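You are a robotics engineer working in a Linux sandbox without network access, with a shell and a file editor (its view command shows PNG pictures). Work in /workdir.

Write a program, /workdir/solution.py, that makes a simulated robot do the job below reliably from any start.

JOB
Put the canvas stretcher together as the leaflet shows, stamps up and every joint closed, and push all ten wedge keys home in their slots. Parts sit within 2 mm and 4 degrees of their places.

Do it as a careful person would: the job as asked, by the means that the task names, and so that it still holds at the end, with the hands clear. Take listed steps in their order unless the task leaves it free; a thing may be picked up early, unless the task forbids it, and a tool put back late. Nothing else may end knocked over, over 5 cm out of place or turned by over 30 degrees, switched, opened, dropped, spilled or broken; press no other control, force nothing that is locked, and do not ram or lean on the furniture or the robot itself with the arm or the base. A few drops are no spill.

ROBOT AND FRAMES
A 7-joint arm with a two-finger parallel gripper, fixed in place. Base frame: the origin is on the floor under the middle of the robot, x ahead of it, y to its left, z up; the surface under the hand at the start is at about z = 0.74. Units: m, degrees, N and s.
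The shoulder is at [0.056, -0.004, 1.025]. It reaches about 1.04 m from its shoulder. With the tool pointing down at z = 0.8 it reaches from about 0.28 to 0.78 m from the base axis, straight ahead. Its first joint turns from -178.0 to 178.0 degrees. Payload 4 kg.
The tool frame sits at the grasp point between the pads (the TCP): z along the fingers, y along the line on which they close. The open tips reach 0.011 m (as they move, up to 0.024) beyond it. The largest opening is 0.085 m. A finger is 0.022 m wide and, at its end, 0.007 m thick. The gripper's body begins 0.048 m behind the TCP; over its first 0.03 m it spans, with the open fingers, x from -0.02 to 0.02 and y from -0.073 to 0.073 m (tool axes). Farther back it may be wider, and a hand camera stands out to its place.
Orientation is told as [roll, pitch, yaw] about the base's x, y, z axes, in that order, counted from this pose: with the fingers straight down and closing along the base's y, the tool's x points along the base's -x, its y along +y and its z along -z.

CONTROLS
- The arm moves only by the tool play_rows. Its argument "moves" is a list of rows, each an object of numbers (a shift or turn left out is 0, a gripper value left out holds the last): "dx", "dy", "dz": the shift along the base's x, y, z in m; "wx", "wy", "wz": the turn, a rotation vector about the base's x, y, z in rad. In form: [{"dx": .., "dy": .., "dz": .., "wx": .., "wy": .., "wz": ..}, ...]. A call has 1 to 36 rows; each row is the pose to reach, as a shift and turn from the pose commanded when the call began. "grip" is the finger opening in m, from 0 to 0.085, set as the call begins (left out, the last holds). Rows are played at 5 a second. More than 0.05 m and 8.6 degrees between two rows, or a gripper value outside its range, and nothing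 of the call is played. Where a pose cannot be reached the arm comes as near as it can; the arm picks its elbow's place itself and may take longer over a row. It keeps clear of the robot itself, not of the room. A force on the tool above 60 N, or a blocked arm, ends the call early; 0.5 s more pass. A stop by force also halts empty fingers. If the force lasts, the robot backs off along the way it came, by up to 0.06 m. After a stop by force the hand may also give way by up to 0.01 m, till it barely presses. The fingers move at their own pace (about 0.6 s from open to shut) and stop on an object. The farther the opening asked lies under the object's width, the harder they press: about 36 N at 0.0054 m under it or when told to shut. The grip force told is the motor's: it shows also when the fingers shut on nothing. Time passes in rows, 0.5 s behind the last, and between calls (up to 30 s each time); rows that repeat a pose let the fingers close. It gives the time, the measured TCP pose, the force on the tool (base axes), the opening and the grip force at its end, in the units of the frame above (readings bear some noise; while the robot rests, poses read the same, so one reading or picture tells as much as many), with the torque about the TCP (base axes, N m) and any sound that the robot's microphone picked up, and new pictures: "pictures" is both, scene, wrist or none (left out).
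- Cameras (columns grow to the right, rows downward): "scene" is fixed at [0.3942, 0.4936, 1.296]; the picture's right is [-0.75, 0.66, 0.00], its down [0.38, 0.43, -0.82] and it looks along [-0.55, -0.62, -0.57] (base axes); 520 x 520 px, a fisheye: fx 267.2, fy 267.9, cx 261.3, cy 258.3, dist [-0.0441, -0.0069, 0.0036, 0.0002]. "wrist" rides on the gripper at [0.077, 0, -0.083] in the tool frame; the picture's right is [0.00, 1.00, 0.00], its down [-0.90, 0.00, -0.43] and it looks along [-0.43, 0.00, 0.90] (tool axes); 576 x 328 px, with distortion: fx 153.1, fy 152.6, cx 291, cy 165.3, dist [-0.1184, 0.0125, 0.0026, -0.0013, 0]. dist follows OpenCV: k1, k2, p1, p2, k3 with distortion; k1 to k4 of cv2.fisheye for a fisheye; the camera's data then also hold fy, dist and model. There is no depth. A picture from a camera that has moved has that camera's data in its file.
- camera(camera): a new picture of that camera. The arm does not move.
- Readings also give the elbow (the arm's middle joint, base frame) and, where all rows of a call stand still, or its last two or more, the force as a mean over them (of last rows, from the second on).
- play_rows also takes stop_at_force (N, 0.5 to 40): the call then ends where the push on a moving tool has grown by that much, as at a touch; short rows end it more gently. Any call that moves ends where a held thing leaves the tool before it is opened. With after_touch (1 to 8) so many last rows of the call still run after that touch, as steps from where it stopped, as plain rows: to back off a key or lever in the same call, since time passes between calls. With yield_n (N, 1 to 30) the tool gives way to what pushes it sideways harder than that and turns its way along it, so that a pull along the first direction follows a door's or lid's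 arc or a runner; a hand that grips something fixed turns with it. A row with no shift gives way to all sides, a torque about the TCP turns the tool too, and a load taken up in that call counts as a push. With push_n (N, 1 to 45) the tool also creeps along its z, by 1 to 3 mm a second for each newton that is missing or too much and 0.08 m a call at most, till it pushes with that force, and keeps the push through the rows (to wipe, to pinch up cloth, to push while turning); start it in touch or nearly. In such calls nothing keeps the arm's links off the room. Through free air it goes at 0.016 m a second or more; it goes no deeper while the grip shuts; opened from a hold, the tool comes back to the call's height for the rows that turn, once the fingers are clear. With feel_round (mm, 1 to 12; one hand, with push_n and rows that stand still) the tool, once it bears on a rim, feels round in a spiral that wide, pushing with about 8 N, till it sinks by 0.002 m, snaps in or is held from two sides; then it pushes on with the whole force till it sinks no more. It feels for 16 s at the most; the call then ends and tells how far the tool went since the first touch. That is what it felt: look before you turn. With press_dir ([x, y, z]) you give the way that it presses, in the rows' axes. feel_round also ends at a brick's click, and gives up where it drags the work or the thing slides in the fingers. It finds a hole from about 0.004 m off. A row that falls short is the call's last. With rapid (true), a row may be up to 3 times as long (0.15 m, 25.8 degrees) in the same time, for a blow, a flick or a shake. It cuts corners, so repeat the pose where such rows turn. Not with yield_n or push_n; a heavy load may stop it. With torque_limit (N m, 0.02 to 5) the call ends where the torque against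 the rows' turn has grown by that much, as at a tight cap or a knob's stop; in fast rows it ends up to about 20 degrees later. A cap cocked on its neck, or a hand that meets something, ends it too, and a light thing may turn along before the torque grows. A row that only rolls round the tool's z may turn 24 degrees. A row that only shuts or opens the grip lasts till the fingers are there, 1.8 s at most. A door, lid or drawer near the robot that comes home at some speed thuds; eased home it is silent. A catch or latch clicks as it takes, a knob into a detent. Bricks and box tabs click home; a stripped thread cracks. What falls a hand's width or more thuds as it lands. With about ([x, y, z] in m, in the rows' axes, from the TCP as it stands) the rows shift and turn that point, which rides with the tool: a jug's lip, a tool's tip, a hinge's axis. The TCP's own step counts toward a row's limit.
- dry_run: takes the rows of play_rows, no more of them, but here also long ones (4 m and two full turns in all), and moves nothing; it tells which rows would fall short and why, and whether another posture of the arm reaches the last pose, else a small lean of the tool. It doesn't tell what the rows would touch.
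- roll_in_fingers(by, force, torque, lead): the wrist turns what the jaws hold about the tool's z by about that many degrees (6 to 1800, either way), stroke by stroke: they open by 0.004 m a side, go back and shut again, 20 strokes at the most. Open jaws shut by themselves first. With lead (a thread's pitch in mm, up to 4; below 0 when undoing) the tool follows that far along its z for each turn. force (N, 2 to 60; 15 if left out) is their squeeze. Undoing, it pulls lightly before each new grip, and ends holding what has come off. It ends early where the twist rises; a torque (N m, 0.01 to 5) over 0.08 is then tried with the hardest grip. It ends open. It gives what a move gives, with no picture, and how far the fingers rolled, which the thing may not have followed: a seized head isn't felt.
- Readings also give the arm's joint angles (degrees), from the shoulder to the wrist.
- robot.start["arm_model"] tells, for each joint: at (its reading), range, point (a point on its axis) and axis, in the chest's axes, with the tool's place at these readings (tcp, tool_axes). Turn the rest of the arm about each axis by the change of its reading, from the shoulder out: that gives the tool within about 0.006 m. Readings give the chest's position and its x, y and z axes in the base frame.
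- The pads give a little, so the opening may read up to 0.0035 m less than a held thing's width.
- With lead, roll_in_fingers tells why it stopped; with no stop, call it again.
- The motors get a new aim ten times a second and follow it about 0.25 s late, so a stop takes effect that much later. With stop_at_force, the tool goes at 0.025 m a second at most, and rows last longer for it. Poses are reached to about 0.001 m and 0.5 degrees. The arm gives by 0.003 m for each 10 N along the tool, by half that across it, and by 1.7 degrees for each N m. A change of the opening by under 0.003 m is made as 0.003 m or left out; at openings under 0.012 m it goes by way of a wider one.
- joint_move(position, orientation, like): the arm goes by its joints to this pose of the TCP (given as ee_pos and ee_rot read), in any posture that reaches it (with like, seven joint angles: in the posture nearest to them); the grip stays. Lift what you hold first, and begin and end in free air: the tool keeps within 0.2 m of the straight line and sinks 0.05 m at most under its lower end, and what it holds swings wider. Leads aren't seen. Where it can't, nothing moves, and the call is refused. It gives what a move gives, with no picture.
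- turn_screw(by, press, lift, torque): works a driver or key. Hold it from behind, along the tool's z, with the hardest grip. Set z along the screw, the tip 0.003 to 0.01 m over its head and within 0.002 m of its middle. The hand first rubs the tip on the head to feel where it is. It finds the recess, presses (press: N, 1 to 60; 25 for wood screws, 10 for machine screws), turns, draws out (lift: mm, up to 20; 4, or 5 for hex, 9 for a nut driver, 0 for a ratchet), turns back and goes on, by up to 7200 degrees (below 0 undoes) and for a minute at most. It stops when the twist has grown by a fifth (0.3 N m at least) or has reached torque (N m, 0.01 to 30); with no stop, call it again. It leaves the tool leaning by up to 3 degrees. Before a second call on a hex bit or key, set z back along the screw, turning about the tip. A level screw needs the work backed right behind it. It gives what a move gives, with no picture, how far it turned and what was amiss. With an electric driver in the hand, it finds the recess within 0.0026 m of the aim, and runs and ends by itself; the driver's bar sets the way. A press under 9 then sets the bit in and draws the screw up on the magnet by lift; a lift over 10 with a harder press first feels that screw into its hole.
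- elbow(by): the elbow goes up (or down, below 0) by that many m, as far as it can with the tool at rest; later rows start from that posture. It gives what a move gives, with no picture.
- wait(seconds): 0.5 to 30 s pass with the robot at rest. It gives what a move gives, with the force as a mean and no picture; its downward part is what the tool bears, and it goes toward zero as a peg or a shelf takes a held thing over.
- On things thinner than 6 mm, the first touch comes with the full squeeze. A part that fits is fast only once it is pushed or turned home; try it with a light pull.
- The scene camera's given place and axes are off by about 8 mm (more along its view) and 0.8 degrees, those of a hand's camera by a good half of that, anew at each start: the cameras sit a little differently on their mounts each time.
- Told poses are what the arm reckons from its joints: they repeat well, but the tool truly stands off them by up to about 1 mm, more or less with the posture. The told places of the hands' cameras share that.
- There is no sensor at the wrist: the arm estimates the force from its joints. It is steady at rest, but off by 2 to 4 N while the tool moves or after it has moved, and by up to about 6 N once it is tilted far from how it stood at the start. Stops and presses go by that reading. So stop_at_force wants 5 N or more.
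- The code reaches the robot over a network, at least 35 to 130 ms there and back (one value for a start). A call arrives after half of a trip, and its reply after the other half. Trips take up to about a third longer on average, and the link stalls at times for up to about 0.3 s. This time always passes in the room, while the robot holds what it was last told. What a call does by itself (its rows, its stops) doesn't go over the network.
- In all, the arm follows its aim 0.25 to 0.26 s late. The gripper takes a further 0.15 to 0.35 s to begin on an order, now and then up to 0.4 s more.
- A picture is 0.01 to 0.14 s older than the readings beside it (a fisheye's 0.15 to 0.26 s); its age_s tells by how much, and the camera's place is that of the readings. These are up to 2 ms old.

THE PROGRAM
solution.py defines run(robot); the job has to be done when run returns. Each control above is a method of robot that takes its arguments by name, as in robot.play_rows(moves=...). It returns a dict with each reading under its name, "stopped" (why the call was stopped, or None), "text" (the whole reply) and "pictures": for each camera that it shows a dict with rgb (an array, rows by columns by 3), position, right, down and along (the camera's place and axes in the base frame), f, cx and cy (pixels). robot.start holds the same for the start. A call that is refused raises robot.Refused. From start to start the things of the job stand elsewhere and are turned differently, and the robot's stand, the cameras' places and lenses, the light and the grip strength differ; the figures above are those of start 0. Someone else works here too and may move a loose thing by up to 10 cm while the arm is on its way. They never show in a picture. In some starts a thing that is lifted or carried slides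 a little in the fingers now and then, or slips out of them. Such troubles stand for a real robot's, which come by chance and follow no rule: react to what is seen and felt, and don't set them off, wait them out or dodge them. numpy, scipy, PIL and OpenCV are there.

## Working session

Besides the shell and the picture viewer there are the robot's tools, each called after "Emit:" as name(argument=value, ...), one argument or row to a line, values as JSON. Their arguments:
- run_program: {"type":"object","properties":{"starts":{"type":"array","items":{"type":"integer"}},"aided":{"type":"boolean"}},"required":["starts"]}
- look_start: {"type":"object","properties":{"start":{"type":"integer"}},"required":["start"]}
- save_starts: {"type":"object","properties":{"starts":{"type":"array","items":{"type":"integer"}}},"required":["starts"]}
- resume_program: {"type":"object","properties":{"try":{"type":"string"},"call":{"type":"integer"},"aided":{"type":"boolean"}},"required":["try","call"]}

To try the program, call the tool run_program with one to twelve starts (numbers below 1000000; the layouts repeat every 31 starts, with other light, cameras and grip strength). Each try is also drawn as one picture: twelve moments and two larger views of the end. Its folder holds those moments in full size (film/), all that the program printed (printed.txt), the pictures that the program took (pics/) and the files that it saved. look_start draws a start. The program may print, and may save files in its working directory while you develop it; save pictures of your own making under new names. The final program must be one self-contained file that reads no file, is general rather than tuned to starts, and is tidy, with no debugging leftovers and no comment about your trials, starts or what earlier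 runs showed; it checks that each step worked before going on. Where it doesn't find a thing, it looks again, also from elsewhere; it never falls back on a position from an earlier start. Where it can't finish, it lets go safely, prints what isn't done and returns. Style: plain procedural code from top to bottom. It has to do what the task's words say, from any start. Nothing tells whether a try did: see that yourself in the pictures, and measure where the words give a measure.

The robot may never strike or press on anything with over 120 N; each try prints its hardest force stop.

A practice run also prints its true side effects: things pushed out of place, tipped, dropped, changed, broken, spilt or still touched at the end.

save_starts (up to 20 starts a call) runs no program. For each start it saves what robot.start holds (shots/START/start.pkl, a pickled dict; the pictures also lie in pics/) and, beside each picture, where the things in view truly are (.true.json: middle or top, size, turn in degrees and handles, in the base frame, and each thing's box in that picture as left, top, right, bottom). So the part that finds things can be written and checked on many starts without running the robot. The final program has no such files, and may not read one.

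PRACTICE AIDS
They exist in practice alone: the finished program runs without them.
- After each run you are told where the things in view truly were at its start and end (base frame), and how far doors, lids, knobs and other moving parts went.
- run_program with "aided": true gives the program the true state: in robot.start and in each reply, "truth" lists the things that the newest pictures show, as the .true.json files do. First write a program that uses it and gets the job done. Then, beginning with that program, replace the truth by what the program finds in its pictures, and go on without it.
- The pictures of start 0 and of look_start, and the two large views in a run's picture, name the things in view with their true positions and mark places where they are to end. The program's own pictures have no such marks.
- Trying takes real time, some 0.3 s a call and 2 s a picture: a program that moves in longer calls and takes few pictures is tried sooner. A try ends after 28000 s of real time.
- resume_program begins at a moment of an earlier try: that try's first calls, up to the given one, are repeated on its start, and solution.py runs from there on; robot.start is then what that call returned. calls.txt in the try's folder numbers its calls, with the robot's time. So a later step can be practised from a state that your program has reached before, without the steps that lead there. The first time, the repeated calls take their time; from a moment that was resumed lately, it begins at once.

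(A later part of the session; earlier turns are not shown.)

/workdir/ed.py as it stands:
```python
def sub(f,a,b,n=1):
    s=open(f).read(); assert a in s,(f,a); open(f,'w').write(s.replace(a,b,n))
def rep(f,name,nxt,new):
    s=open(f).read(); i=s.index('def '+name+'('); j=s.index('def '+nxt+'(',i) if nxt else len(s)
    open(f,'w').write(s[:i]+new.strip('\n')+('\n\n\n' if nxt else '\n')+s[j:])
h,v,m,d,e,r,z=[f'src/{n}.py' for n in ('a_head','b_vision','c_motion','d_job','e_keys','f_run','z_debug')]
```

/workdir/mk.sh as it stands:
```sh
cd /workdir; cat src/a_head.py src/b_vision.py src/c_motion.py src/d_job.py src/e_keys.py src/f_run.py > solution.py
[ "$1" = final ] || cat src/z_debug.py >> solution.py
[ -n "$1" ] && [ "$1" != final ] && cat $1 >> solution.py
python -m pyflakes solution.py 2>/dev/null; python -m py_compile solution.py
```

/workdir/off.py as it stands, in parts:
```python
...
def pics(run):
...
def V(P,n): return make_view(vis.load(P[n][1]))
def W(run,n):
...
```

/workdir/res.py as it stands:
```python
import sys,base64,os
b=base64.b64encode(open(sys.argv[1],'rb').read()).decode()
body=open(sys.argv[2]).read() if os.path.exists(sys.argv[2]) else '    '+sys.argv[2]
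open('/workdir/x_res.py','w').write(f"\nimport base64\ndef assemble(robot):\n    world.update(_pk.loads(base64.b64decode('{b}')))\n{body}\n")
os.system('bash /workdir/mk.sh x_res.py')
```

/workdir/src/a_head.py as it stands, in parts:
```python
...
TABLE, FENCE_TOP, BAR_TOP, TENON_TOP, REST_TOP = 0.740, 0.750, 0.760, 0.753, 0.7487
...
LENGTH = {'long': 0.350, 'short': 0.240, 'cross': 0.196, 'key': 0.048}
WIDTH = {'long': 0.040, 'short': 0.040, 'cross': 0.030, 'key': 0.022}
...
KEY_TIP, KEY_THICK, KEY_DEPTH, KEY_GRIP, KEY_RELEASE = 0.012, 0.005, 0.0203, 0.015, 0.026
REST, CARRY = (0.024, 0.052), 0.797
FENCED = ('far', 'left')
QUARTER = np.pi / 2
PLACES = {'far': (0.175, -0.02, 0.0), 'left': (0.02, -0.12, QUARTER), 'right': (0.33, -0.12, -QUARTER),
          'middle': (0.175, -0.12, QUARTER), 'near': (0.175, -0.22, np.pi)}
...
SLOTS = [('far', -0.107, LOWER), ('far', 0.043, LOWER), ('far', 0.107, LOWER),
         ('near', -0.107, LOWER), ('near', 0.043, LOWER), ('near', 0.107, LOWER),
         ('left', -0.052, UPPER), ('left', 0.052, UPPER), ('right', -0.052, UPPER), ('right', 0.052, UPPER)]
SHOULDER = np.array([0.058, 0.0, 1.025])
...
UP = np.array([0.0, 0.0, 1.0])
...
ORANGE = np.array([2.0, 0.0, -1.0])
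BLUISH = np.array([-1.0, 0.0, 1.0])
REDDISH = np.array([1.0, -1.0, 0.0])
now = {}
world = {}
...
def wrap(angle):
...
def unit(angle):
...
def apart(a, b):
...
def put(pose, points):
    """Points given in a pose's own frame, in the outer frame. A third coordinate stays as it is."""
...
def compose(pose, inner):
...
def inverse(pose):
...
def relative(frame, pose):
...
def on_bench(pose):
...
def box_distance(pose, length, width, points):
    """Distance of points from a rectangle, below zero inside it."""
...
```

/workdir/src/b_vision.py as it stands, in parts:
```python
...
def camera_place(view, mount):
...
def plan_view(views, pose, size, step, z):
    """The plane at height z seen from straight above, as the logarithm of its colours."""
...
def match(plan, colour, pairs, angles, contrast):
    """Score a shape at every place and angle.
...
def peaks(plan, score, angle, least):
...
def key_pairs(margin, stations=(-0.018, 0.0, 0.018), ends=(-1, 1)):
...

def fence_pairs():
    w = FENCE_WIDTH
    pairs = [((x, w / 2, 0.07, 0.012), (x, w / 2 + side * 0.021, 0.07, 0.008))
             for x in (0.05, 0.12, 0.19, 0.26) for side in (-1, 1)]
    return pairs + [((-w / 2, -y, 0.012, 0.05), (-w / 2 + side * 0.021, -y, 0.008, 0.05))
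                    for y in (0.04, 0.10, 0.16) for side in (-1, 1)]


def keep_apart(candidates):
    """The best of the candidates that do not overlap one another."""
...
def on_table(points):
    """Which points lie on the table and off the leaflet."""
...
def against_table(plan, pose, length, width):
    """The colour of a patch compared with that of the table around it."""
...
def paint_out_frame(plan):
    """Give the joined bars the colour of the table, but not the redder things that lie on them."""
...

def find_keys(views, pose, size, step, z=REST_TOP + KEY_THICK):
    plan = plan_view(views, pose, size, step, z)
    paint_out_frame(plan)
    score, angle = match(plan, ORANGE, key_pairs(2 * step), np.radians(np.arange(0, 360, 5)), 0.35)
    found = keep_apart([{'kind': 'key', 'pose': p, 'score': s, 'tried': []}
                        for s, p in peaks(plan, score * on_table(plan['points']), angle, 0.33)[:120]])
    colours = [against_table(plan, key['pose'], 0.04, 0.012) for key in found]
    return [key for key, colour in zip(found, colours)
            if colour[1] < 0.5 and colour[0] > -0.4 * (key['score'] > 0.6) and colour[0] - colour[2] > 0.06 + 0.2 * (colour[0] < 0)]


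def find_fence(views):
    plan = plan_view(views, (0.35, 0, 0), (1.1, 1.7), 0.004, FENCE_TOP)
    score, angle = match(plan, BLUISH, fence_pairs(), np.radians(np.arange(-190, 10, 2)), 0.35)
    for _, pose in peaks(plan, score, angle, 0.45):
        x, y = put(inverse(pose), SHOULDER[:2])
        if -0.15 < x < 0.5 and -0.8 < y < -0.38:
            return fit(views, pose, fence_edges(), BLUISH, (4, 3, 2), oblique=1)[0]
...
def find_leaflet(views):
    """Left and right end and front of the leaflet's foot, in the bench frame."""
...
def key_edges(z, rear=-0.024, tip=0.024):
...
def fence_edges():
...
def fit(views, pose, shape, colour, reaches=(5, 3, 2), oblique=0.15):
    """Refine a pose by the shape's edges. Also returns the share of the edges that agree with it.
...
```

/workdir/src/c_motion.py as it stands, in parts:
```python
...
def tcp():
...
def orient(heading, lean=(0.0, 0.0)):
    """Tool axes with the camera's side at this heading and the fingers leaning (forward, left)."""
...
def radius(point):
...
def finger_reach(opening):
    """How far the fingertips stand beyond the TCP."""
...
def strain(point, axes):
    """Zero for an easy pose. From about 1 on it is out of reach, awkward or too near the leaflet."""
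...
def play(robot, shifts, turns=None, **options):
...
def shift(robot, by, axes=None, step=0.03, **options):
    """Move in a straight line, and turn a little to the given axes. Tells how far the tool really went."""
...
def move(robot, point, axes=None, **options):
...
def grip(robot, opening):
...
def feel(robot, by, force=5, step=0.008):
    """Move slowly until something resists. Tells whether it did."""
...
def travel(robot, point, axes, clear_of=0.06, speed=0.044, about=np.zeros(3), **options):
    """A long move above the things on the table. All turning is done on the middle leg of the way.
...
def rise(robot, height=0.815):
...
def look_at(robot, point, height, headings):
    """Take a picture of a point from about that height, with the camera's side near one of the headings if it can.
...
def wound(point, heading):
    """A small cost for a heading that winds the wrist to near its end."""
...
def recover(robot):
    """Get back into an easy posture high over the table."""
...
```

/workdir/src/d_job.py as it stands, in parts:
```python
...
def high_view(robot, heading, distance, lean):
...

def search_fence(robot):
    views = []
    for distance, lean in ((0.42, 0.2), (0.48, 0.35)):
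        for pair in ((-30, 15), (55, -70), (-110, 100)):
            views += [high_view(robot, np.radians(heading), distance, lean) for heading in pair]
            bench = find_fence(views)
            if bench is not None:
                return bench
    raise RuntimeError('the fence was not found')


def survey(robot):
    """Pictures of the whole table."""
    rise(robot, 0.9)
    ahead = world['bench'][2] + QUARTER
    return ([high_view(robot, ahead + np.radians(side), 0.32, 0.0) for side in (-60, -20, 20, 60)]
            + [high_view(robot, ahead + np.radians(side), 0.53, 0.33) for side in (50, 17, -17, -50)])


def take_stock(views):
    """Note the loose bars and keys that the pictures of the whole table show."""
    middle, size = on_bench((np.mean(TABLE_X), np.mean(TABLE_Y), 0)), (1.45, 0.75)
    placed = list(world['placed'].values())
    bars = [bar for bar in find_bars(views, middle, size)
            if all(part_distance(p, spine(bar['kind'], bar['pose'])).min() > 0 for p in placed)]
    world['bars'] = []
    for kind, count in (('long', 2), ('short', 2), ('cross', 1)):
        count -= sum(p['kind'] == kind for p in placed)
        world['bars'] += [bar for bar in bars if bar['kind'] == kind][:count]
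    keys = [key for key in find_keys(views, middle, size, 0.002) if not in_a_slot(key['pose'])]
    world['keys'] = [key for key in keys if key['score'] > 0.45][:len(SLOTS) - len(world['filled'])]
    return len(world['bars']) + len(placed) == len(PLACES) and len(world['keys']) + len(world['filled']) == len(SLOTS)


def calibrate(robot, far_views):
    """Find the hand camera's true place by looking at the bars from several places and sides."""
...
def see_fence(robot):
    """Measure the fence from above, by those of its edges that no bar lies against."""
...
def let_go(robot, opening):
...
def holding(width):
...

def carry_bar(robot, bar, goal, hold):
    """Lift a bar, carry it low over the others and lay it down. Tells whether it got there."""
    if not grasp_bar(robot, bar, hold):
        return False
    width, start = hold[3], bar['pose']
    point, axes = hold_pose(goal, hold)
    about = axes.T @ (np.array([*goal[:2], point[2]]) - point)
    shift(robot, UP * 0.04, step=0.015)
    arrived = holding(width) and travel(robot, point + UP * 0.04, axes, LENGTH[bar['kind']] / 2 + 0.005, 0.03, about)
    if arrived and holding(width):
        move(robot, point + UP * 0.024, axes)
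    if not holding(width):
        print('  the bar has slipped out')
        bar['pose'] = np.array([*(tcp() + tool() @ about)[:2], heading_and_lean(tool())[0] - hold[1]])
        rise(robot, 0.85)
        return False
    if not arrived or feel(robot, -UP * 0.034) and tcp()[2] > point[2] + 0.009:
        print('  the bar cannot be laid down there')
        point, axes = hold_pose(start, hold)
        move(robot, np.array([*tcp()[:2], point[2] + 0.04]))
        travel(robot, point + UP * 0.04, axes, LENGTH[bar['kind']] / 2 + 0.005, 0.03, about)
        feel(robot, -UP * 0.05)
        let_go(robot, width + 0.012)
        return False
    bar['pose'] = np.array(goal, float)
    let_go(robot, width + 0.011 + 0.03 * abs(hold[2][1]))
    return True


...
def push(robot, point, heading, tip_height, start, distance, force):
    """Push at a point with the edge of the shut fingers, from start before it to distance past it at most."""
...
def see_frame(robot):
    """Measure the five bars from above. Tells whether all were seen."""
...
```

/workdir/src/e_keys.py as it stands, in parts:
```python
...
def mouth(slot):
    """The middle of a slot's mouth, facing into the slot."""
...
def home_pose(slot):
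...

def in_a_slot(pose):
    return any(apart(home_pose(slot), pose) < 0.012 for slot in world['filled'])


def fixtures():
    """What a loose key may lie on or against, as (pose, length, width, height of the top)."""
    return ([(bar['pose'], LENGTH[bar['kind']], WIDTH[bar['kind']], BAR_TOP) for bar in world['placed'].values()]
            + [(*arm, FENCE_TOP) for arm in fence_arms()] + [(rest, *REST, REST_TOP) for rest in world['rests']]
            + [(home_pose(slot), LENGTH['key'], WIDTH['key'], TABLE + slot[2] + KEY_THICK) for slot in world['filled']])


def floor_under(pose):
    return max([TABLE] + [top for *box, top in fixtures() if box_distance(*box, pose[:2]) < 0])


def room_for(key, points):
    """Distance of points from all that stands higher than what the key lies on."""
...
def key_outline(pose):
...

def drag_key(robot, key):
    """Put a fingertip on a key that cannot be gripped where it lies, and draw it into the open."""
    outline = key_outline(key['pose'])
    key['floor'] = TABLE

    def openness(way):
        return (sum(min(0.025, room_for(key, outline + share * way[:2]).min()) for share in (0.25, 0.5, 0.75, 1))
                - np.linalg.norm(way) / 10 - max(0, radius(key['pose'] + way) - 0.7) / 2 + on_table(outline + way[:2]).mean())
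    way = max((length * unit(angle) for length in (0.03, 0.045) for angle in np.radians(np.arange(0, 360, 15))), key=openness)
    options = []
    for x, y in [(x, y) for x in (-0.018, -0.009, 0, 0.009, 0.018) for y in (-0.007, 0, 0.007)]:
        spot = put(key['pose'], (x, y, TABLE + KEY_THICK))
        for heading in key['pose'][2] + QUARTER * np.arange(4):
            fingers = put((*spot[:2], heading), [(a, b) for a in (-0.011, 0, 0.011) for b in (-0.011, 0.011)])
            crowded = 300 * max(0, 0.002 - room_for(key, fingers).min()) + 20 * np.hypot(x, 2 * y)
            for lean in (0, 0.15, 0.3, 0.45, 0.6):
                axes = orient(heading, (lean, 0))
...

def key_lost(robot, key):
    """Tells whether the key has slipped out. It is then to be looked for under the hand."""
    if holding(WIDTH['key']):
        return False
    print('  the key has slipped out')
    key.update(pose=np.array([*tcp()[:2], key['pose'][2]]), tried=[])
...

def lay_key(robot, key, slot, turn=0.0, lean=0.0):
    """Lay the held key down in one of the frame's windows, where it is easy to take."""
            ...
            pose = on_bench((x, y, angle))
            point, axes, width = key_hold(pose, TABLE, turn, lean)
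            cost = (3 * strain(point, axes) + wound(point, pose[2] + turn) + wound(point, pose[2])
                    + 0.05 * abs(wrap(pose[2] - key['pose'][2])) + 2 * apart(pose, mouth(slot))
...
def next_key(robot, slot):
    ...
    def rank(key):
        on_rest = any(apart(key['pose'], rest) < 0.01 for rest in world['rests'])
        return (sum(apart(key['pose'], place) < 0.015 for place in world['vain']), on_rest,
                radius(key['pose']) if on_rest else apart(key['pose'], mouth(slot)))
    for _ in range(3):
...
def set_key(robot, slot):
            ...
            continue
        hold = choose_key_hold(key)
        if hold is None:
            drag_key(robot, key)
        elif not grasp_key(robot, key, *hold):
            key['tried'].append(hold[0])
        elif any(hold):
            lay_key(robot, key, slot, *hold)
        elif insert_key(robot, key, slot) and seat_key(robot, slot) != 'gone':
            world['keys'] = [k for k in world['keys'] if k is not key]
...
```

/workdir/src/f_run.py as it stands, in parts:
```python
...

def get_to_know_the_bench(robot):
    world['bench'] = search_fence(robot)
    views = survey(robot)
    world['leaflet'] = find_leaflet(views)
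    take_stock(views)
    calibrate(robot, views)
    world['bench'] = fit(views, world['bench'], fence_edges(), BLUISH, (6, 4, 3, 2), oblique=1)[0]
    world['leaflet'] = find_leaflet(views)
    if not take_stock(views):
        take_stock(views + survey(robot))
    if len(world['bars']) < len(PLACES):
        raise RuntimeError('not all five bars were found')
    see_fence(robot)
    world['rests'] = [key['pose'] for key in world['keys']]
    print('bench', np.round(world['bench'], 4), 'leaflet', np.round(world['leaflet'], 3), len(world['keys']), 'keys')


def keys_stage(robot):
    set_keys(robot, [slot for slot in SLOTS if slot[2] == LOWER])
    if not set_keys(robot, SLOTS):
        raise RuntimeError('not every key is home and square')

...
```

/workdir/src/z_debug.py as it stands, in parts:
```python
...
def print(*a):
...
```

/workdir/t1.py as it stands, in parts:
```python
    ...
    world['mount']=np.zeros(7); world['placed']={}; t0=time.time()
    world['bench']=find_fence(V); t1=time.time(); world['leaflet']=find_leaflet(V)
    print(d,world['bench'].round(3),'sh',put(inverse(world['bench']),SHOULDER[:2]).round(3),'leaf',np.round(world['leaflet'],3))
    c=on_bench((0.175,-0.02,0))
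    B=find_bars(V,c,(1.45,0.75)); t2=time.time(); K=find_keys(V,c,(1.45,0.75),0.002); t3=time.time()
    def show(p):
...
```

View /workdir/v/w.png

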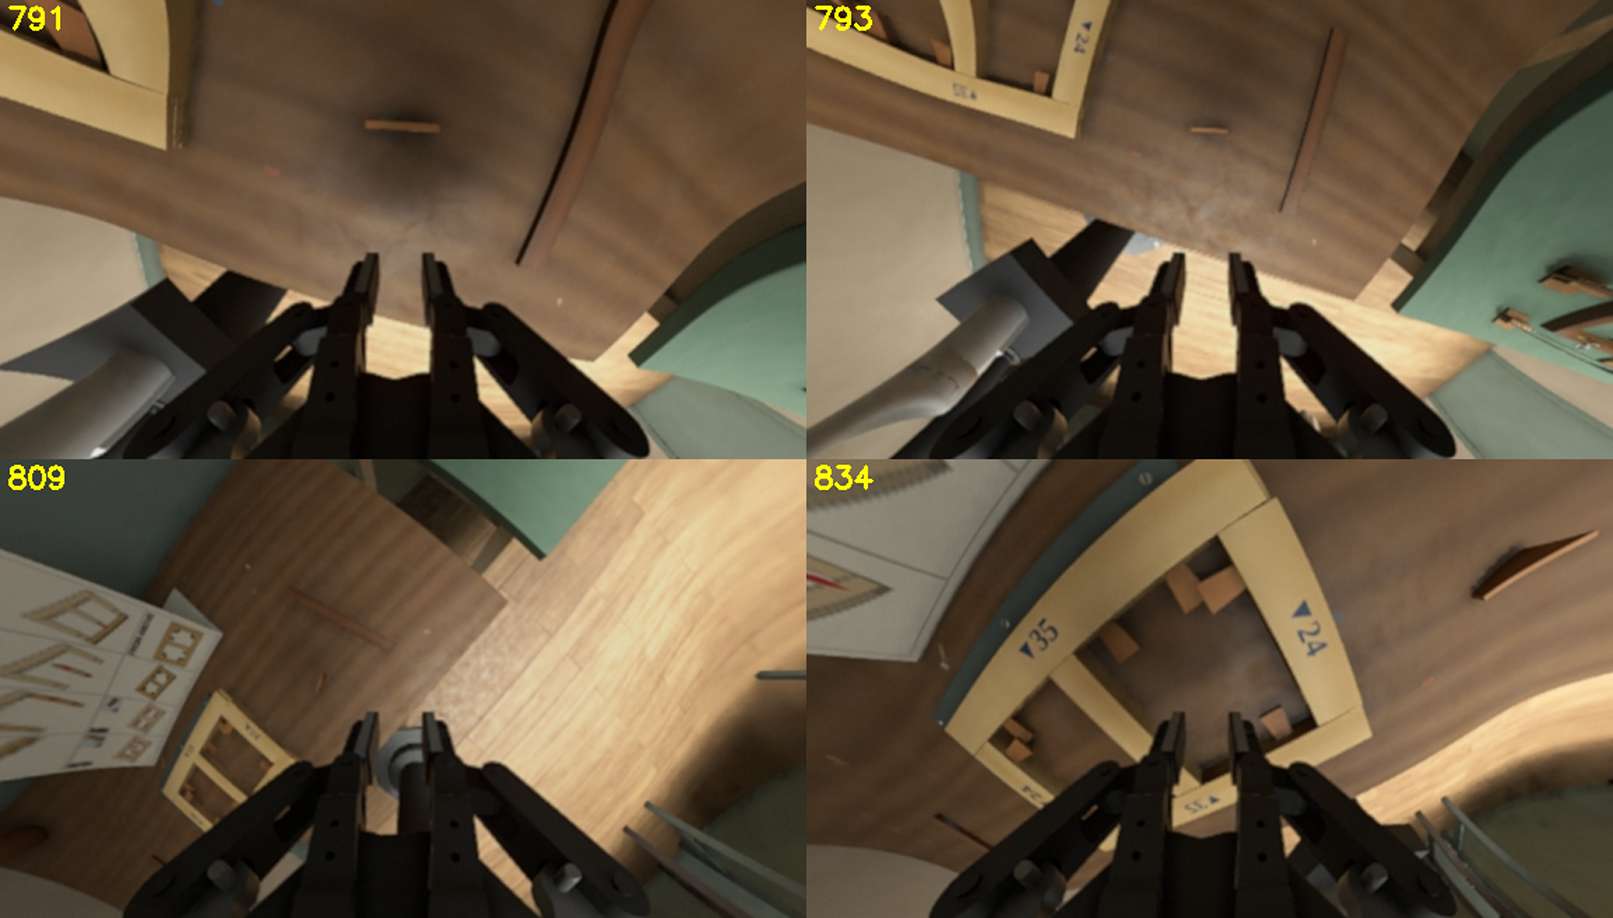

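```bash
cd /workdir && python - <<'E'
from ed import *
sub(h,"REST, CARRY = (0.024, 0.052), 0.797","REST, CARRY, PLAIN = (0.024, 0.052), 0.797, (0.0, 0.0, -KEY_GRIP)")
sub(v,'''def fence_pairs():''','''def upright_key_pairs():
    pairs = [((x, 0, 0.012, 0.003), (x, side * 0.009, 0.012, 0.004)) for x in (-0.015, 0.0, 0.015) for side in (-1, 1)]
    return pairs + [((end * 0.018, 0, 0.006, 0.003), (end * 0.032, 0, 0.006, 0.003)) for end in (-1, 1)]


def fence_pairs():''')
rep(v,'find_keys','find_fence','''
def find_keys(views, pose, size, step, z=REST_TOP + KEY_THICK):
    """Keys that lie flat and, in a fine enough picture, those that stand on an edge."""
    plan = plan_view(views, pose, size, step, z)
    paint_out_frame(plan)
    found = []
    for upright, pairs in [(False, key_pairs(2 * step))] + [(True, upright_key_pairs())] * (step < 0.002):
        score, angle = match(plan, ORANGE, pairs, np.radians(np.arange(0, 180 if upright else 360, 5)), 0.35)
        found += [{'kind': 'key', 'pose': p, 'score': s - 0.1 * upright, 'upright': upright, 'tried': []}
                  for s, p in peaks(plan, score * on_table(plan['points']), angle, 0.33)[:120]]
    keys = []
    for key in keep_apart(found):
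        red, green, blue = against_table(plan, key['pose'], 0.04, 0.004 if key['upright'] else 0.012)
        if green < 0.5 and red > -0.4 * (key['score'] > 0.6) and red - blue > 0.06 + 0.2 * (red < 0):
            keys.append(key)
    return keys
''')
sub(d,'''    keys = [key for key in find_keys(views, middle, size, 0.002) if not in_a_slot(key['pose'])]
    world['keys'] = [key for key in keys if key['score'] > 0.45][:len(SLOTS) - len(world['filled'])]
''','''    keys = [key for key in find_keys(views, middle, size, 0.002) if key['score'] > 0.4 and not in_a_slot(key['pose'])]
    keys.sort(key=lambda key: times_in_vain(key) + over_seated_keys(key['pose']) - key['score'])
    world['keys'] = keys[:len(SLOTS) - len(world['filled'])]
''')
sub(d,'''    return ([high_view(robot, ahead + np.radians(side), 0.32, 0.0) for side in (-60, -20, 20, 60)]
            + [high_view(robot, ahead + np.radians(side), 0.53, 0.33) for side in (50, 17, -17, -50)])
''','''    views = [high_view(robot, ahead + np.radians(side), 0.32, 0.0) for side in (-60, -20, 20, 60)]
    views += [high_view(robot, ahead + np.radians(side), 0.53, 0.33) for side in (50, 17, -17, -50)]
    return views + [look_at(robot, on_bench((0.175, -0.125, 0)), 0.3, [ahead])] if world['filled'] else views
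''')
rep(e,'in_a_slot','fixtures','''
def in_a_slot(pose):
    return any(apart(home_pose(slot), pose) < 0.012 and abs(np.sin(home_pose(slot)[2] - pose[2])) < 0.3 for slot in world['filled'])


def over_seated_keys(pose):
    """The share of a key of this pose that would lie over keys that stand out of their slots."""
    points, out = put(pose, [(x, y) for x in np.linspace(-0.02, 0.02, 9) for y in (-0.005, 0, 0.005)]), LENGTH['key'] - KEY_DEPTH
    over = [box_distance(compose(mouth(slot), (-out / 2, 0, 0)), out, WIDTH['key'], points) < 0.002 for slot in world['filled']]
    return np.any(over, 0).mean() if over else 0.0


def times_in_vain(key):
    return sum(apart(key['pose'], place) < 0.015 for place in world['vain'])
''')
rep(e,'see_key','drag_key','''
def loose_keys(view, key, size, step):
    """What may be this key in a picture from above, the likeliest first."""
    pose, found = key['pose'], []
    for seen in find_keys([view], pose, (size, size), step, floor_under(pose) + KEY_THICK):
        known = apart(seen['pose'], pose) > 0.015 and any(
            other is not key and apart(other['pose'], seen['pose']) < 0.015 for other in world['keys'])
        if seen['score'] < 0.42 or known or in_a_slot(seen['pose']):
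            continue
        floor, share = floor_under(seen['pose']), 0.0
        if not seen['upright']:
            fitted, share = fit([view], seen['pose'], key_edges(floor + KEY_THICK),
                                REDDISH if floor == BAR_TOP else ORANGE, (4, 3, 2), oblique=0.5)
            seen['pose'] = fitted if share > 0.5 else seen['pose']
        print('  key at', np.round([*seen['pose'], floor], 4), f'shape {seen["score"]:.2f} edges {share:.2f} over {over_seated_keys(seen["pose"]):.2f}', 'upright' * seen['upright'])
        if share > 0.65 or over_seated_keys(seen['pose']) < 0.3:
            found.append(seen)
    return sorted(found, key=lambda k: 3 * apart(k['pose'], pose) - k['score'])


def see_key(robot, key):
    """Look at a loose key from above and note its pose. Follows it if it has been moved."""
    for height, size, step in ((0.14, 0.13, 0.001), (0.28, 0.32, 0.0015), (0.14, 0.13, 0.001)):
        pose = key['pose']
        found = loose_keys(look_at(robot, pose, height, [pose[2], pose[2] + QUARTER, pose[2] - QUARTER]), key, size, step)
        if found:
            key.update(pose=found[0]['pose'], upright=found[0]['upright'], floor=floor_under(found[0]['pose']))
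            if height < 0.2 and apart(key['pose'], pose) < 0.025:
                return True
        elif height > 0.2:
            break
    return False


def key_hold(pose, floor, hold=PLAIN):
    """TCP, tool axes and width of a grip on a key.

    A hold is (turn, lean, offset along the pads). Turned by a quarter, it takes the key by its ends, else by its sides."""
    turn, lean, offset = hold
    by_ends = abs(np.sin(turn)) > 0.5
    width = LENGTH['key'] if by_ends else WIDTH['key']
    axes = orient(pose[2] + turn, (lean, 0))
    pad = np.array([(x, 0, finger_reach(width) - z) for x in np.linspace(-0.011, 0.011, 12)
                    for z in np.linspace(0, 0.02, 21)]) @ axes.T
    z = (max(TABLE + 0.001, floor - 0.005) if by_ends and floor == REST_TOP else floor + 0.0007) - pad[:, 2].min()
    contact = pad[np.abs(pad[:, 2] + z - floor - KEY_THICK / 2) < KEY_THICK / 2].mean(0)
    return np.array([*put(pose, (0, offset) if by_ends else (offset, 0)) - contact[:2], z]), axes, width


def is_leaning(key):
    return not key['upright'] and room_for(key, key_outline(key['pose'])).min() < -0.001


def choose_key_hold(key):
    """The hold that takes a loose key best. None if it is hemmed in."""
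    if len(key['tried']) > 2:
        return None
    options, leaning = [], is_leaning(key)
    grips = [(turn, offset) for turn in (0.0, np.pi) for offset in (-KEY_GRIP, -0.006, 0.003, 0.012, 0.018, -0.021)]
    grips += [(turn, offset) for turn in (QUARTER, -QUARTER) for offset in (0.0, 0.005, -0.005, 0.009, -0.009) if not leaning]
    for turn, offset in grips:
        for lean in np.arange(0, 0.8, 0.08):
            hold = (turn, lean, offset)
            point, axes, width = key_hold(key['pose'], key['floor'], hold)
            fingers = np.array([(x, side * (width / 2 + y), finger_reach(width))
                                for x in (-0.012, 0, 0.012) for y in (0.003, 0.01, 0.018) for side in (-1, 1)]) @ axes.T + point
            worst, room = max(strain(point, axes), strain(point + UP * 0.03, axes)), room_for(key, fingers).min()
            if room > 0.001 and (hold != PLAIN or worst < 0.7):
                cost = worst + 10 * max(0, worst - 0.9) + 2 * lean + key['tried'].count(turn) + 100 * max(0, 0.004 - room)
                awkward = 0.3 + 15 * abs(offset + 0.006) if width < 0.03 else 30 * abs(offset)
                options.append((cost + (hold != PLAIN) * (1.5 + awkward), hold))
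    return min(options)[1] if options else None


def grasp_key(robot, key, hold):
    """Go down on a key, shut the fingers and lift it, drawing it out first if it is in a slot. Tells whether they hold it."""
    point, axes, width = key_hold(key['pose'], key['floor'], hold)
    down = axes[:, 2] / -axes[2, 2]
    if not travel(robot, point - down * (0.805 - point[2]), axes, grip=width + 0.01):
        recover(robot)
        return False
    move(robot, point - down * max(0.009, BAR_TOP + 0.003 - key['floor']), axes)
    if feel(robot, point + down * 0.012 * (key['floor'] != REST_TOP or hold == PLAIN) - tcp(), 5):
        shift(robot, UP * 0.0015)
    grip(robot, 0)
    if empty() or now['opening'] > width + 0.003 or width > 0.03 and not holding(width):
        print('  the key is not between the fingers')
        let_go(robot, width + 0.01)
        return False
    for slot in SLOTS:
        x, y, angle = relative(mouth(slot), key['pose'])
        if slot not in world['filled'] and -0.026 < x < 0 and abs(y) < 0.008 and abs(angle) < 0.4:
            shift(robot, -unit(mouth(slot)[2]) * (x + 0.028), step=0.005)
    shift(robot, UP * max(0.012, CARRY - tcp()[2]), step=0.015)
    return True


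def topple_key(robot, key):
    """Tip a key over that stands on its edge, if there is room for that. Tells whether there was."""
    around = put(key['pose'], [(x, y) for x in (-0.022, 0, 0.022) for y in (-0.035, -0.022, -0.01, 0.01, 0.025)])
    if room_for(key, around).min() < 0 or radius(key['pose']) > 0.72 or key['tried']:
        return False
    print('  tipping the key over')
    push(robot, key['pose'], key['pose'][2] + QUARTER, key['floor'] + 0.008, 0.01, 0.01, 5)
    key.update(pose=compose(key['pose'], (0, 0.015, 0)), tried=[None])
    return True
''')
sub(e,"    if holding(WIDTH['key']):\n        return False\n    print('  the key has slipped out')","    if not empty():\n        return False\n    print('  the key has slipped out')")
sub(e,"def lay_key(robot, key, slot, turn=0.0, lean=0.0):","def lay_key(robot, key, slot, hold=PLAIN):")
sub(e,"key_hold(pose, TABLE, turn, lean)\n            cost = (3 * strain(point, axes) + wound(point, pose[2] + turn)","key_hold(pose, TABLE, hold)\n            cost = (3 * strain(point, axes) + wound(point, pose[2] + hold[0])")
sub(e,"    if holding(WIDTH['key']):\n        lay_key(robot, key, slot)","    if not empty():\n        lay_key(robot, key, slot)")
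sub(e,"return (sum(apart(key['pose'], place) < 0.015 for place in world['vain']), on_rest,\n                radius(key['pose']) if on_rest else apart(key['pose'], mouth(slot)))","return times_in_vain(key), on_rest, radius(key['pose']) if on_rest else apart(key['pose'], mouth(slot))")
sub(e,'''        hold = choose_key_hold(key)
        if hold is None:
            drag_key(robot, key)
        elif not grasp_key(robot, key, *hold):
            key['tried'].append(hold[0])
        elif any(hold):
            lay_key(robot, key, slot, *hold)
''','''        if key['upright'] and topple_key(robot, key):
            continue
        hold = choose_key_hold(key)
        print('  hold', hold and np.round(hold, 3), 'leaning' * int(is_leaning(key)))
        if hold is None:
            drag_key(robot, key)
            see_frame(robot)
        elif not grasp_key(robot, key, hold):
            key['tried'].append(hold[0])
        elif hold != PLAIN or is_leaning(key) or abs(now['opening'] - WIDTH['key']) > 0.003:
            lay_key(robot, key, slot, hold)
''')
sub(d,'''def carry_bar(robot''','''def empty():
    return now['opening'] < 0.002


def carry_bar(robot''')
rep(r,'get_to_know_the_bench','keys_stage','''
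def get_to_know_the_bench(robot):
    views = search_fence(robot)
    for _ in range(2):
        heading = world['bench'][2]
        views = survey(robot)
        if note_fence(views, 0.6) and abs(wrap(world['bench'][2] - heading)) < 0.2:
            break
    world['leaflet'] = find_leaflet(views)
    take_stock(views)
    calibrate(robot, views)
    note_fence(views, 0.6)
    world['leaflet'] = find_leaflet(views)
    if not take_stock(views):
        take_stock(views + survey(robot))
    if len(world['bars']) < len(PLACES):
        raise RuntimeError('not all five bars were found')
    see_fence(robot)
    world['rests'] = [key['pose'] for key in world['keys']]
    print('bench', np.round(world['bench'], 4), 'leaflet', np.round(world['leaflet'], 3), len(world['keys']), 'keys')
''')
sub(r,"    views = search_fence(robot)\n","    search_fence(robot)\n")
sub(d,'''            bench = find_fence(views)
            if bench is not None:
                return bench
''','''            if note_fence(views, 0.45):
                return
''')
rep(v,'find_fence','find_leaflet','''
def note_fence(views, least):
    """Note where the fence is, if the pictures show it at least that well. Tells whether they do."""
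    plan = plan_view(views, (0.35, 0, 0), (1.1, 1.7), 0.004, FENCE_TOP)
    score, angle = match(plan, BLUISH, fence_pairs(), np.radians(np.arange(-190, 10, 2)), 0.35)
    for s, pose in peaks(plan, score, angle, least):
        x, y = put(inverse(pose), SHOULDER[:2])
        if -0.15 < x < 0.5 and -0.8 < y < -0.38:
            print('  fence score', round(s, 2), np.round(pose, 3))
            world['bench'] = fit(views, pose, fence_edges(), BLUISH, (4, 3, 2), oblique=1)[0]
            return True
    return False
''')
E
bash mk.sh; cat > tk2.py <<'E'
from off import *
import off
for d in sorted(glob.glob('runs/02[23]_*')):
    run=d[5:]; P=pics(run+'/' if False else run) if len(glob.glob(f'runs/{run}*'))==1 else None
    if P is None: continue
    W(run,40); print(run,end=' '); note_fence([V(P,n) for n in P if 'survey' in P[n][0]][:8],0.4)
run='023_start11'; P=pics(run)
for n,size,step in ((398,.13,.001),(400,.32,.0015),(418,.13,.001),(420,.32,.0015),(791,.13,.001),(793,.32,.0015),(811,.13,.001),(813,.32,.0015),(834,.13,.001)):
    W(run,n); v=V(P,n); pose=np.array([*camera_place(v,world['mount'])[:2],0])
    print(n,pose.round(3)); f=loose_keys(v,{'pose':pose},size,step); print('   ->',len(f))
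E
python tk2.py
```

```text
022_start0   fence score 0.88 [ 0.67  -0.304 -2.339]
022_start2   fence score 0.87 [ 0.446  0.46  -0.768]
022_start3   fence score 0.87 [ 0.566 -0.34  -2.339]
022_start4   fence score 0.87 [ 0.562 -0.268 -2.339]
023_start10   fence score 0.88 [ 0.538  0.156 -1.571]
023_start11   fence score 0.87 [ 0.666 -0.304 -2.339]
023_start2   fence score 0.87 [ 0.446  0.46  -0.768]
023_start6   fence score 0.87 [ 0.526 -0.304 -2.339]
023_start8   fence score 0.87 [ 0.634 -0.204 -2.374]
023_start9   fence score 0.88 [ 0.634 -0.34  -2.339]
398 [ 0.195 -0.558  0.   ]
  key at [ 0.1817 -0.5465  1.0472  0.74  ] shape 0.85 edges 0.00 over 0.00 upright
   -> 1
400 [ 0.195 -0.557  0.   ]
  key at [ 0.1829 -0.5453  1.0472  0.74  ] shape 0.78 edges 0.00 over 0.00 upright
   -> 1
418 [ 0.18 -0.55  0.  ]
  key at [ 0.1832 -0.5456  1.1345  0.74  ] shape 0.82 edges 0.00 over 0.00 upright
   -> 1
420 [ 0.178 -0.551  0.   ]
  key at [ 0.1829 -0.5464  1.1345  0.74  ] shape 0.79 edges 0.00 over 0.00 upright
   -> 1
791 [ 0.178 -0.548  0.   ]
  key at [ 0.1838 -0.5469  1.0472  0.74  ] shape 0.86 edges 0.00 over 0.00 upright
   -> 1
793 [ 0.179 -0.548  0.   ]
  key at [ 0.1823 -0.5455  1.1345  0.74  ] shape 0.78 edges 0.00 over 0.00 upright
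   -> 1
811 [ 0.494 -0.221  0.   ]
  key at [ 0.4994 -0.2245  0.1745  0.756 ] shape 0.49 edges 0.00 over 1.00 upright
   -> 0
813 [ 0.493 -0.22   0.   ]
  key at [ 0.5819 -0.3074 -1.3963  0.756 ] shape 0.47 edges 0.34 over 1.00 
  key at [ 0.5024 -0.2249  0.2618  0.756 ] shape 0.42 edges 0.42 over 1.00 
   -> 0
834 [ 0.413 -0.469  0.   ]
  key at [ 0.4194 -0.4708  0.      0.756 ] shape 0.64 edges 0.24 over 1.00 
   -> 0
```

```bash
cd /workdir && cat > tk3.py <<'E'
from off import *
import off,time
off.print=lambda *a:None
for run in ('022_start0','022_start4','023_start2','023_start6','023_start8','023_start9'):
    P=pics(run); out=[]
    for n in P:
        if 'see_key' not in P[n][0]: continue
        W(run,n); v=V(P,n); cp=camera_place(v,world['mount'])
        if cp[2]>1.0: continue
        c=cp+v['axes']@[0,-0.43,0.9]*(cp[2]-0.755)/-(v['axes']@[0,-0.43,0.9])[2]
        pose=np.array([*c[:2],0]); key=min(world['keys'],key=lambda k:apart(k['pose'],pose)); 
        if apart(key['pose'],pose)>0.03: key={'pose':pose}
        f=loose_keys(v,key,.13,.001)
        if f:
            key.update(f[0]); key['floor']=floor_under(key['pose']); t=time.time(); hd=choose_key_hold(key); t=time.time()-t
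        out.append(f"{n}:"+','.join(f"{k['score']:.2f}{'U'*k['upright']}" for k in f)+('' if not f or hd==PLAIN else str(np.round(hd,3).tolist())))
    print(run,' '.join(out),round(t,2))
E
python tk3.py; cat body_k.py; grep -n "frame:" runs/023_start{2,6,8,9}/log.txt | head -20; ls runs/023_start6/*.pkl
```

```text
022_start0 268:0.91 300:0.90 332:0.93 364:0.94 407:0.91 411:0.94 430:0.90 471:0.93 605:0.89 609:0.90 628:0.88 659:0.93 690:0.90 694:0.88 713:0.88 744:0.92 748:0.92 767:0.93 771:0.92 790:0.93 794:0.93 813:0.92 817:0.92 836:0.92 840:0.93 859:0.91 863:0.93 882:0.93 886:0.93 905:0.92 909:0.93 928:0.92 932:0.94 951:0.93 955:0.93 974:0.93 978:0.93 997:0.92 1001:0.93 1020:0.92 1024:0.93 1043:0.93 1047:0.93 1066:0.92 1070:0.94 1089:0.91 1093:0.93 0.29
022_start4 331:0.92 362:0.94 394:0.92 425:0.93 458:0.94 476:0.89 508:0.89 540:0.92 624:0.93 750:0.94 782:0.92 813:0.92[-1.571, 0.16, 0.0] 826:0.93 858:0.86[-1.571, 0.32, 0.0] 871:0.86 0.6
023_start2 264:0.94 297:0.94 331:0.95 364:0.95 407:0.94 441:0.95 527:0.92 560:0.94[1.571, 0.08, 0.0] 573:0.91 608:0.94[-1.571, 0.16, 0.0] 621:0.90 654:0.90[-1.571, 0.32, 0.0] 667:0.89 0.57
023_start6 283:0.95 316:0.94 349:0.95 383:0.94 430:0.95 450:0.94 483:0.94 558:0.95[-1.571, 0.08, 0.0] 571:0.90 605:0.93[1.571, 0.16, 0.0] 618:0.92 652:0.94[-1.571, 0.24, 0.0] 665:0.89 698:0.87[-1.571, 0.4, 0.0] 711:0.89 0.6
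023_start8 278:0.94 312:0.95 346:0.94 379:0.95 414:0.94 449:0.94 469:0.92 544:0.96 579:0.93 591:0.91 624:0.95[1.571, 0.16, 0.0] 637:0.92 671:0.96[1.571, 0.32, 0.0] 684:0.93 0.6
023_start9 258:0.95 291:0.96 326:0.95 359:0.96 394:0.95 429:0.97 507:0.94[-1.571, 0.16, 0.0] 520:0.92 564:0.95[1.571, 0.16, 0.0] 577:0.94 610:0.93[-1.571, 0.32, 0.0] 623:0.90 656:0.92[-1.571, 0.48, 0.0] 669:0.92 0.6
    world.setdefault('vain', [])
    for k in world['keys']: k.setdefault('tried', [])
    keys_stage(robot)
runs/023_start2/log.txt:562:## [262] frame: the worst bar is 0.7 mm from its place
runs/023_start2/log.txt:1105:## [506] frame: the worst bar is 0.5 mm from its place
runs/023_start2/log.txt:1597:## [729] frame: the worst bar is 0.5 mm from its place
runs/023_start6/log.txt:602:## [281] frame: the worst bar is 0.6 mm from its place
runs/023_start6/log.txt:1169:## [537] frame: the worst bar is 0.6 mm from its place
runs/023_start8/log.txt:590:## [276] frame: the worst bar is 0.4 mm from its place
runs/023_start8/log.txt:1137:## [523] frame: the worst bar is 0.7 mm from its place
runs/023_start8/log.txt:1611:## [737] frame: the worst bar is 0.5 mm from its place
runs/023_start9/log.txt:546:## [256] frame: the worst bar is 0.9 mm from its place
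runs/023_start9/log.txt:1056:## [485] frame: the worst bar is 0.9 mm from its place
runs/023_start9/log.txt:1601:## [733] frame: the worst bar is 0.7 mm from its place
runs/023_start6/w_0034_build_frame.pkl
runs/023_start6/w_0087_join_bar.pkl
runs/023_start6/w_0126_join_bar.pkl
runs/023_start6/w_0178_join_bar.pkl
runs/023_start6/w_0216_close_frame.pkl
runs/023_start6/w_0261_tighten.pkl
runs/023_start6/w_0281_set_key.pkl
runs/023_start6/w_0281_set_keys.pkl
runs/023_start6/w_0313_set_key.pkl
runs/023_start6/w_0346_set_key.pkl
runs/023_start6/w_0380_set_key.pkl
runs/023_start6/w_0426_set_key.pkl
runs/023_start6/w_0480_set_key.pkl
runs/023_start6/w_0517_tighten.pkl
runs/023_start6/w_0555_set_key.pkl
runs/023_start6/w_0555_set_keys.pkl
runs/023_start6/w_0602_set_key.pkl
runs/023_start6/w_0649_set_key.pkl
runs/023_start6/w_0695_set_key.pkl
runs/023_start6/w_end.pkl
```

```bash
cd /workdir && cat > body_drop.py <<'E'
    rng = np.random.default_rng(SEED)
    real = globals()['insert_key']; count = [0]
    def fake(robot, key, slot):
        if count[0] >= NDROP: return real(robot, key, slot)
        count[0] += 1
        while True:
            spot = on_bench((rng.uniform(-0.04, 0.39), rng.uniform(-0.28, -0.02), rng.uniform(-3.14, 3.14)))
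            near = min(abs(box_distance(*b[:3], spot[:2])) for b in fixtures())
            point, axes, _ = key_hold(spot, TABLE); point[2] = CARRY
            if near < 0.016 and strain(point, axes) < 0.5 and wound(point, spot[2]) < 0.2: break
        way = unit(rng.uniform(0, 6.28)) * 0.02
        travel(robot, point - way * 2, axes)
        if key_lost(robot, key): return False
        play(robot, [way * i for i in (1, 2, 3, 4)], grip=0.028)
        print('DROP', count[0], np.round(spot, 3), np.round(relative(world['bench'], spot), 3))
        key.update(pose=spot, tried=[]); rise(robot)
        raise StopIteration
    globals()['insert_key'] = fake
    while count[0] < NDROP:
        try: set_key(robot, [s for s in SLOTS if s not in world['filled']][0])
        except StopIteration: pass
    if FINISH: keys_stage(robot)
E
cat > drop.sh <<'E'
sed "s/SEED/$2/; s/NDROP/$3/g; s/FINISH/$4/" body_drop.py > body_d.py; python res.py $1 body_d.py
E
bash drop.sh runs/023_start6/w_0555_set_keys.pkl 1 22 True; sed -n '554,557p' runs/023_start6/calls.txt | cut -c1-120
```

```text
554 809.2 s play_rows
555 809.3 s camera
556 810.3 s play_rows
557 817.1 s play_rows
```

Emit:
resume_program(
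  try="023_start6",
  call=554,
  aided=true,
)

```text
start 6: the program ran to its end; ended at 3168 s after 1477 calls; force stops 0; side effects: none; picture: runs/024_start6/film.png
truly, at the start (base frame, m): short stretcher bar middle [0.544, -0.134, 0.75], turned -65.0 degrees; short stretcher bar middle [0.027, -0.554, 0.75], turned -47.0 degrees; crossbar middle [0.342, -0.185, 0.75], turned -65.0 degrees; long stretcher bar middle [0.118, -0.487, 0.75], turned 135.0 degrees; wedge key middle [0.608, -0.029, 0.751], turned 154.0 degrees; wedge key middle [-0.005, -0.63, 0.751], turned -54.0 degrees; wedge key middle [0.655, -0.052, 0.751], turned 154.0 degrees; wedge key middle [0.025, -0.672, 0.751], turned -54.0 degrees; wedge key middle [0.701, -0.074, 0.751], turned 154.0 degrees; wedge key middle [0.056, -0.714, 0.751], turned -54.0 degrees; wedge key middle [0.748, -0.097, 0.751], turned 154.0 degrees; wedge key middle [0.086, -0.757, 0.751], turned -54.0 degrees; wedge key middle [0.795, -0.12, 0.751], turned 154.0 degrees; wedge key middle [0.117, -0.799, 0.751], turned -54.0 degrees; long stretcher bar middle [0.232, -0.361, 0.75], turned -3.0 degrees
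truly, at the end (base frame, m): short stretcher bar middle [0.428, -0.236, 0.75], turned -45.0 degrees; short stretcher bar middle [0.208, -0.457, 0.75], turned 134.0 degrees; crossbar middle [0.318, -0.346, 0.75], turned -45.0 degrees; long stretcher bar middle [0.247, -0.275, 0.75], turned 45.0 degrees; wedge key middle [0.448, -0.325, 0.746], turned -134.0 degrees; wedge key middle [0.297, -0.476, 0.746], turned -137.0 degrees; wedge key middle [0.342, -0.431, 0.746], turned -133.0 degrees; wedge key middle [0.295, -0.262, 0.746], turned 45.0 degrees; wedge key middle [0.188, -0.368, 0.746], turned 44.0 degrees; wedge key middle [0.448, -0.29, 0.753], turned 135.0 degrees; wedge key middle [0.34, -0.217, 0.746], turned 44.0 degrees; wedge key middle [0.341, -0.402, 0.746], turned -129.0 degrees; wedge key middle [0.261, -0.477, 0.753], turned -45.0 degrees; wedge key middle [0.374, -0.216, 0.753], turned 135.0 degrees; long stretcher bar middle [0.39, -0.417, 0.75], turned -135.0 degrees; leaflet middle [0.468, -0.631, 0.873], turned -134.0 degrees
## [1477] not done: a key would not go into the right bar; 5 of 5 bars are joined and 9 of 10 keys are in
```

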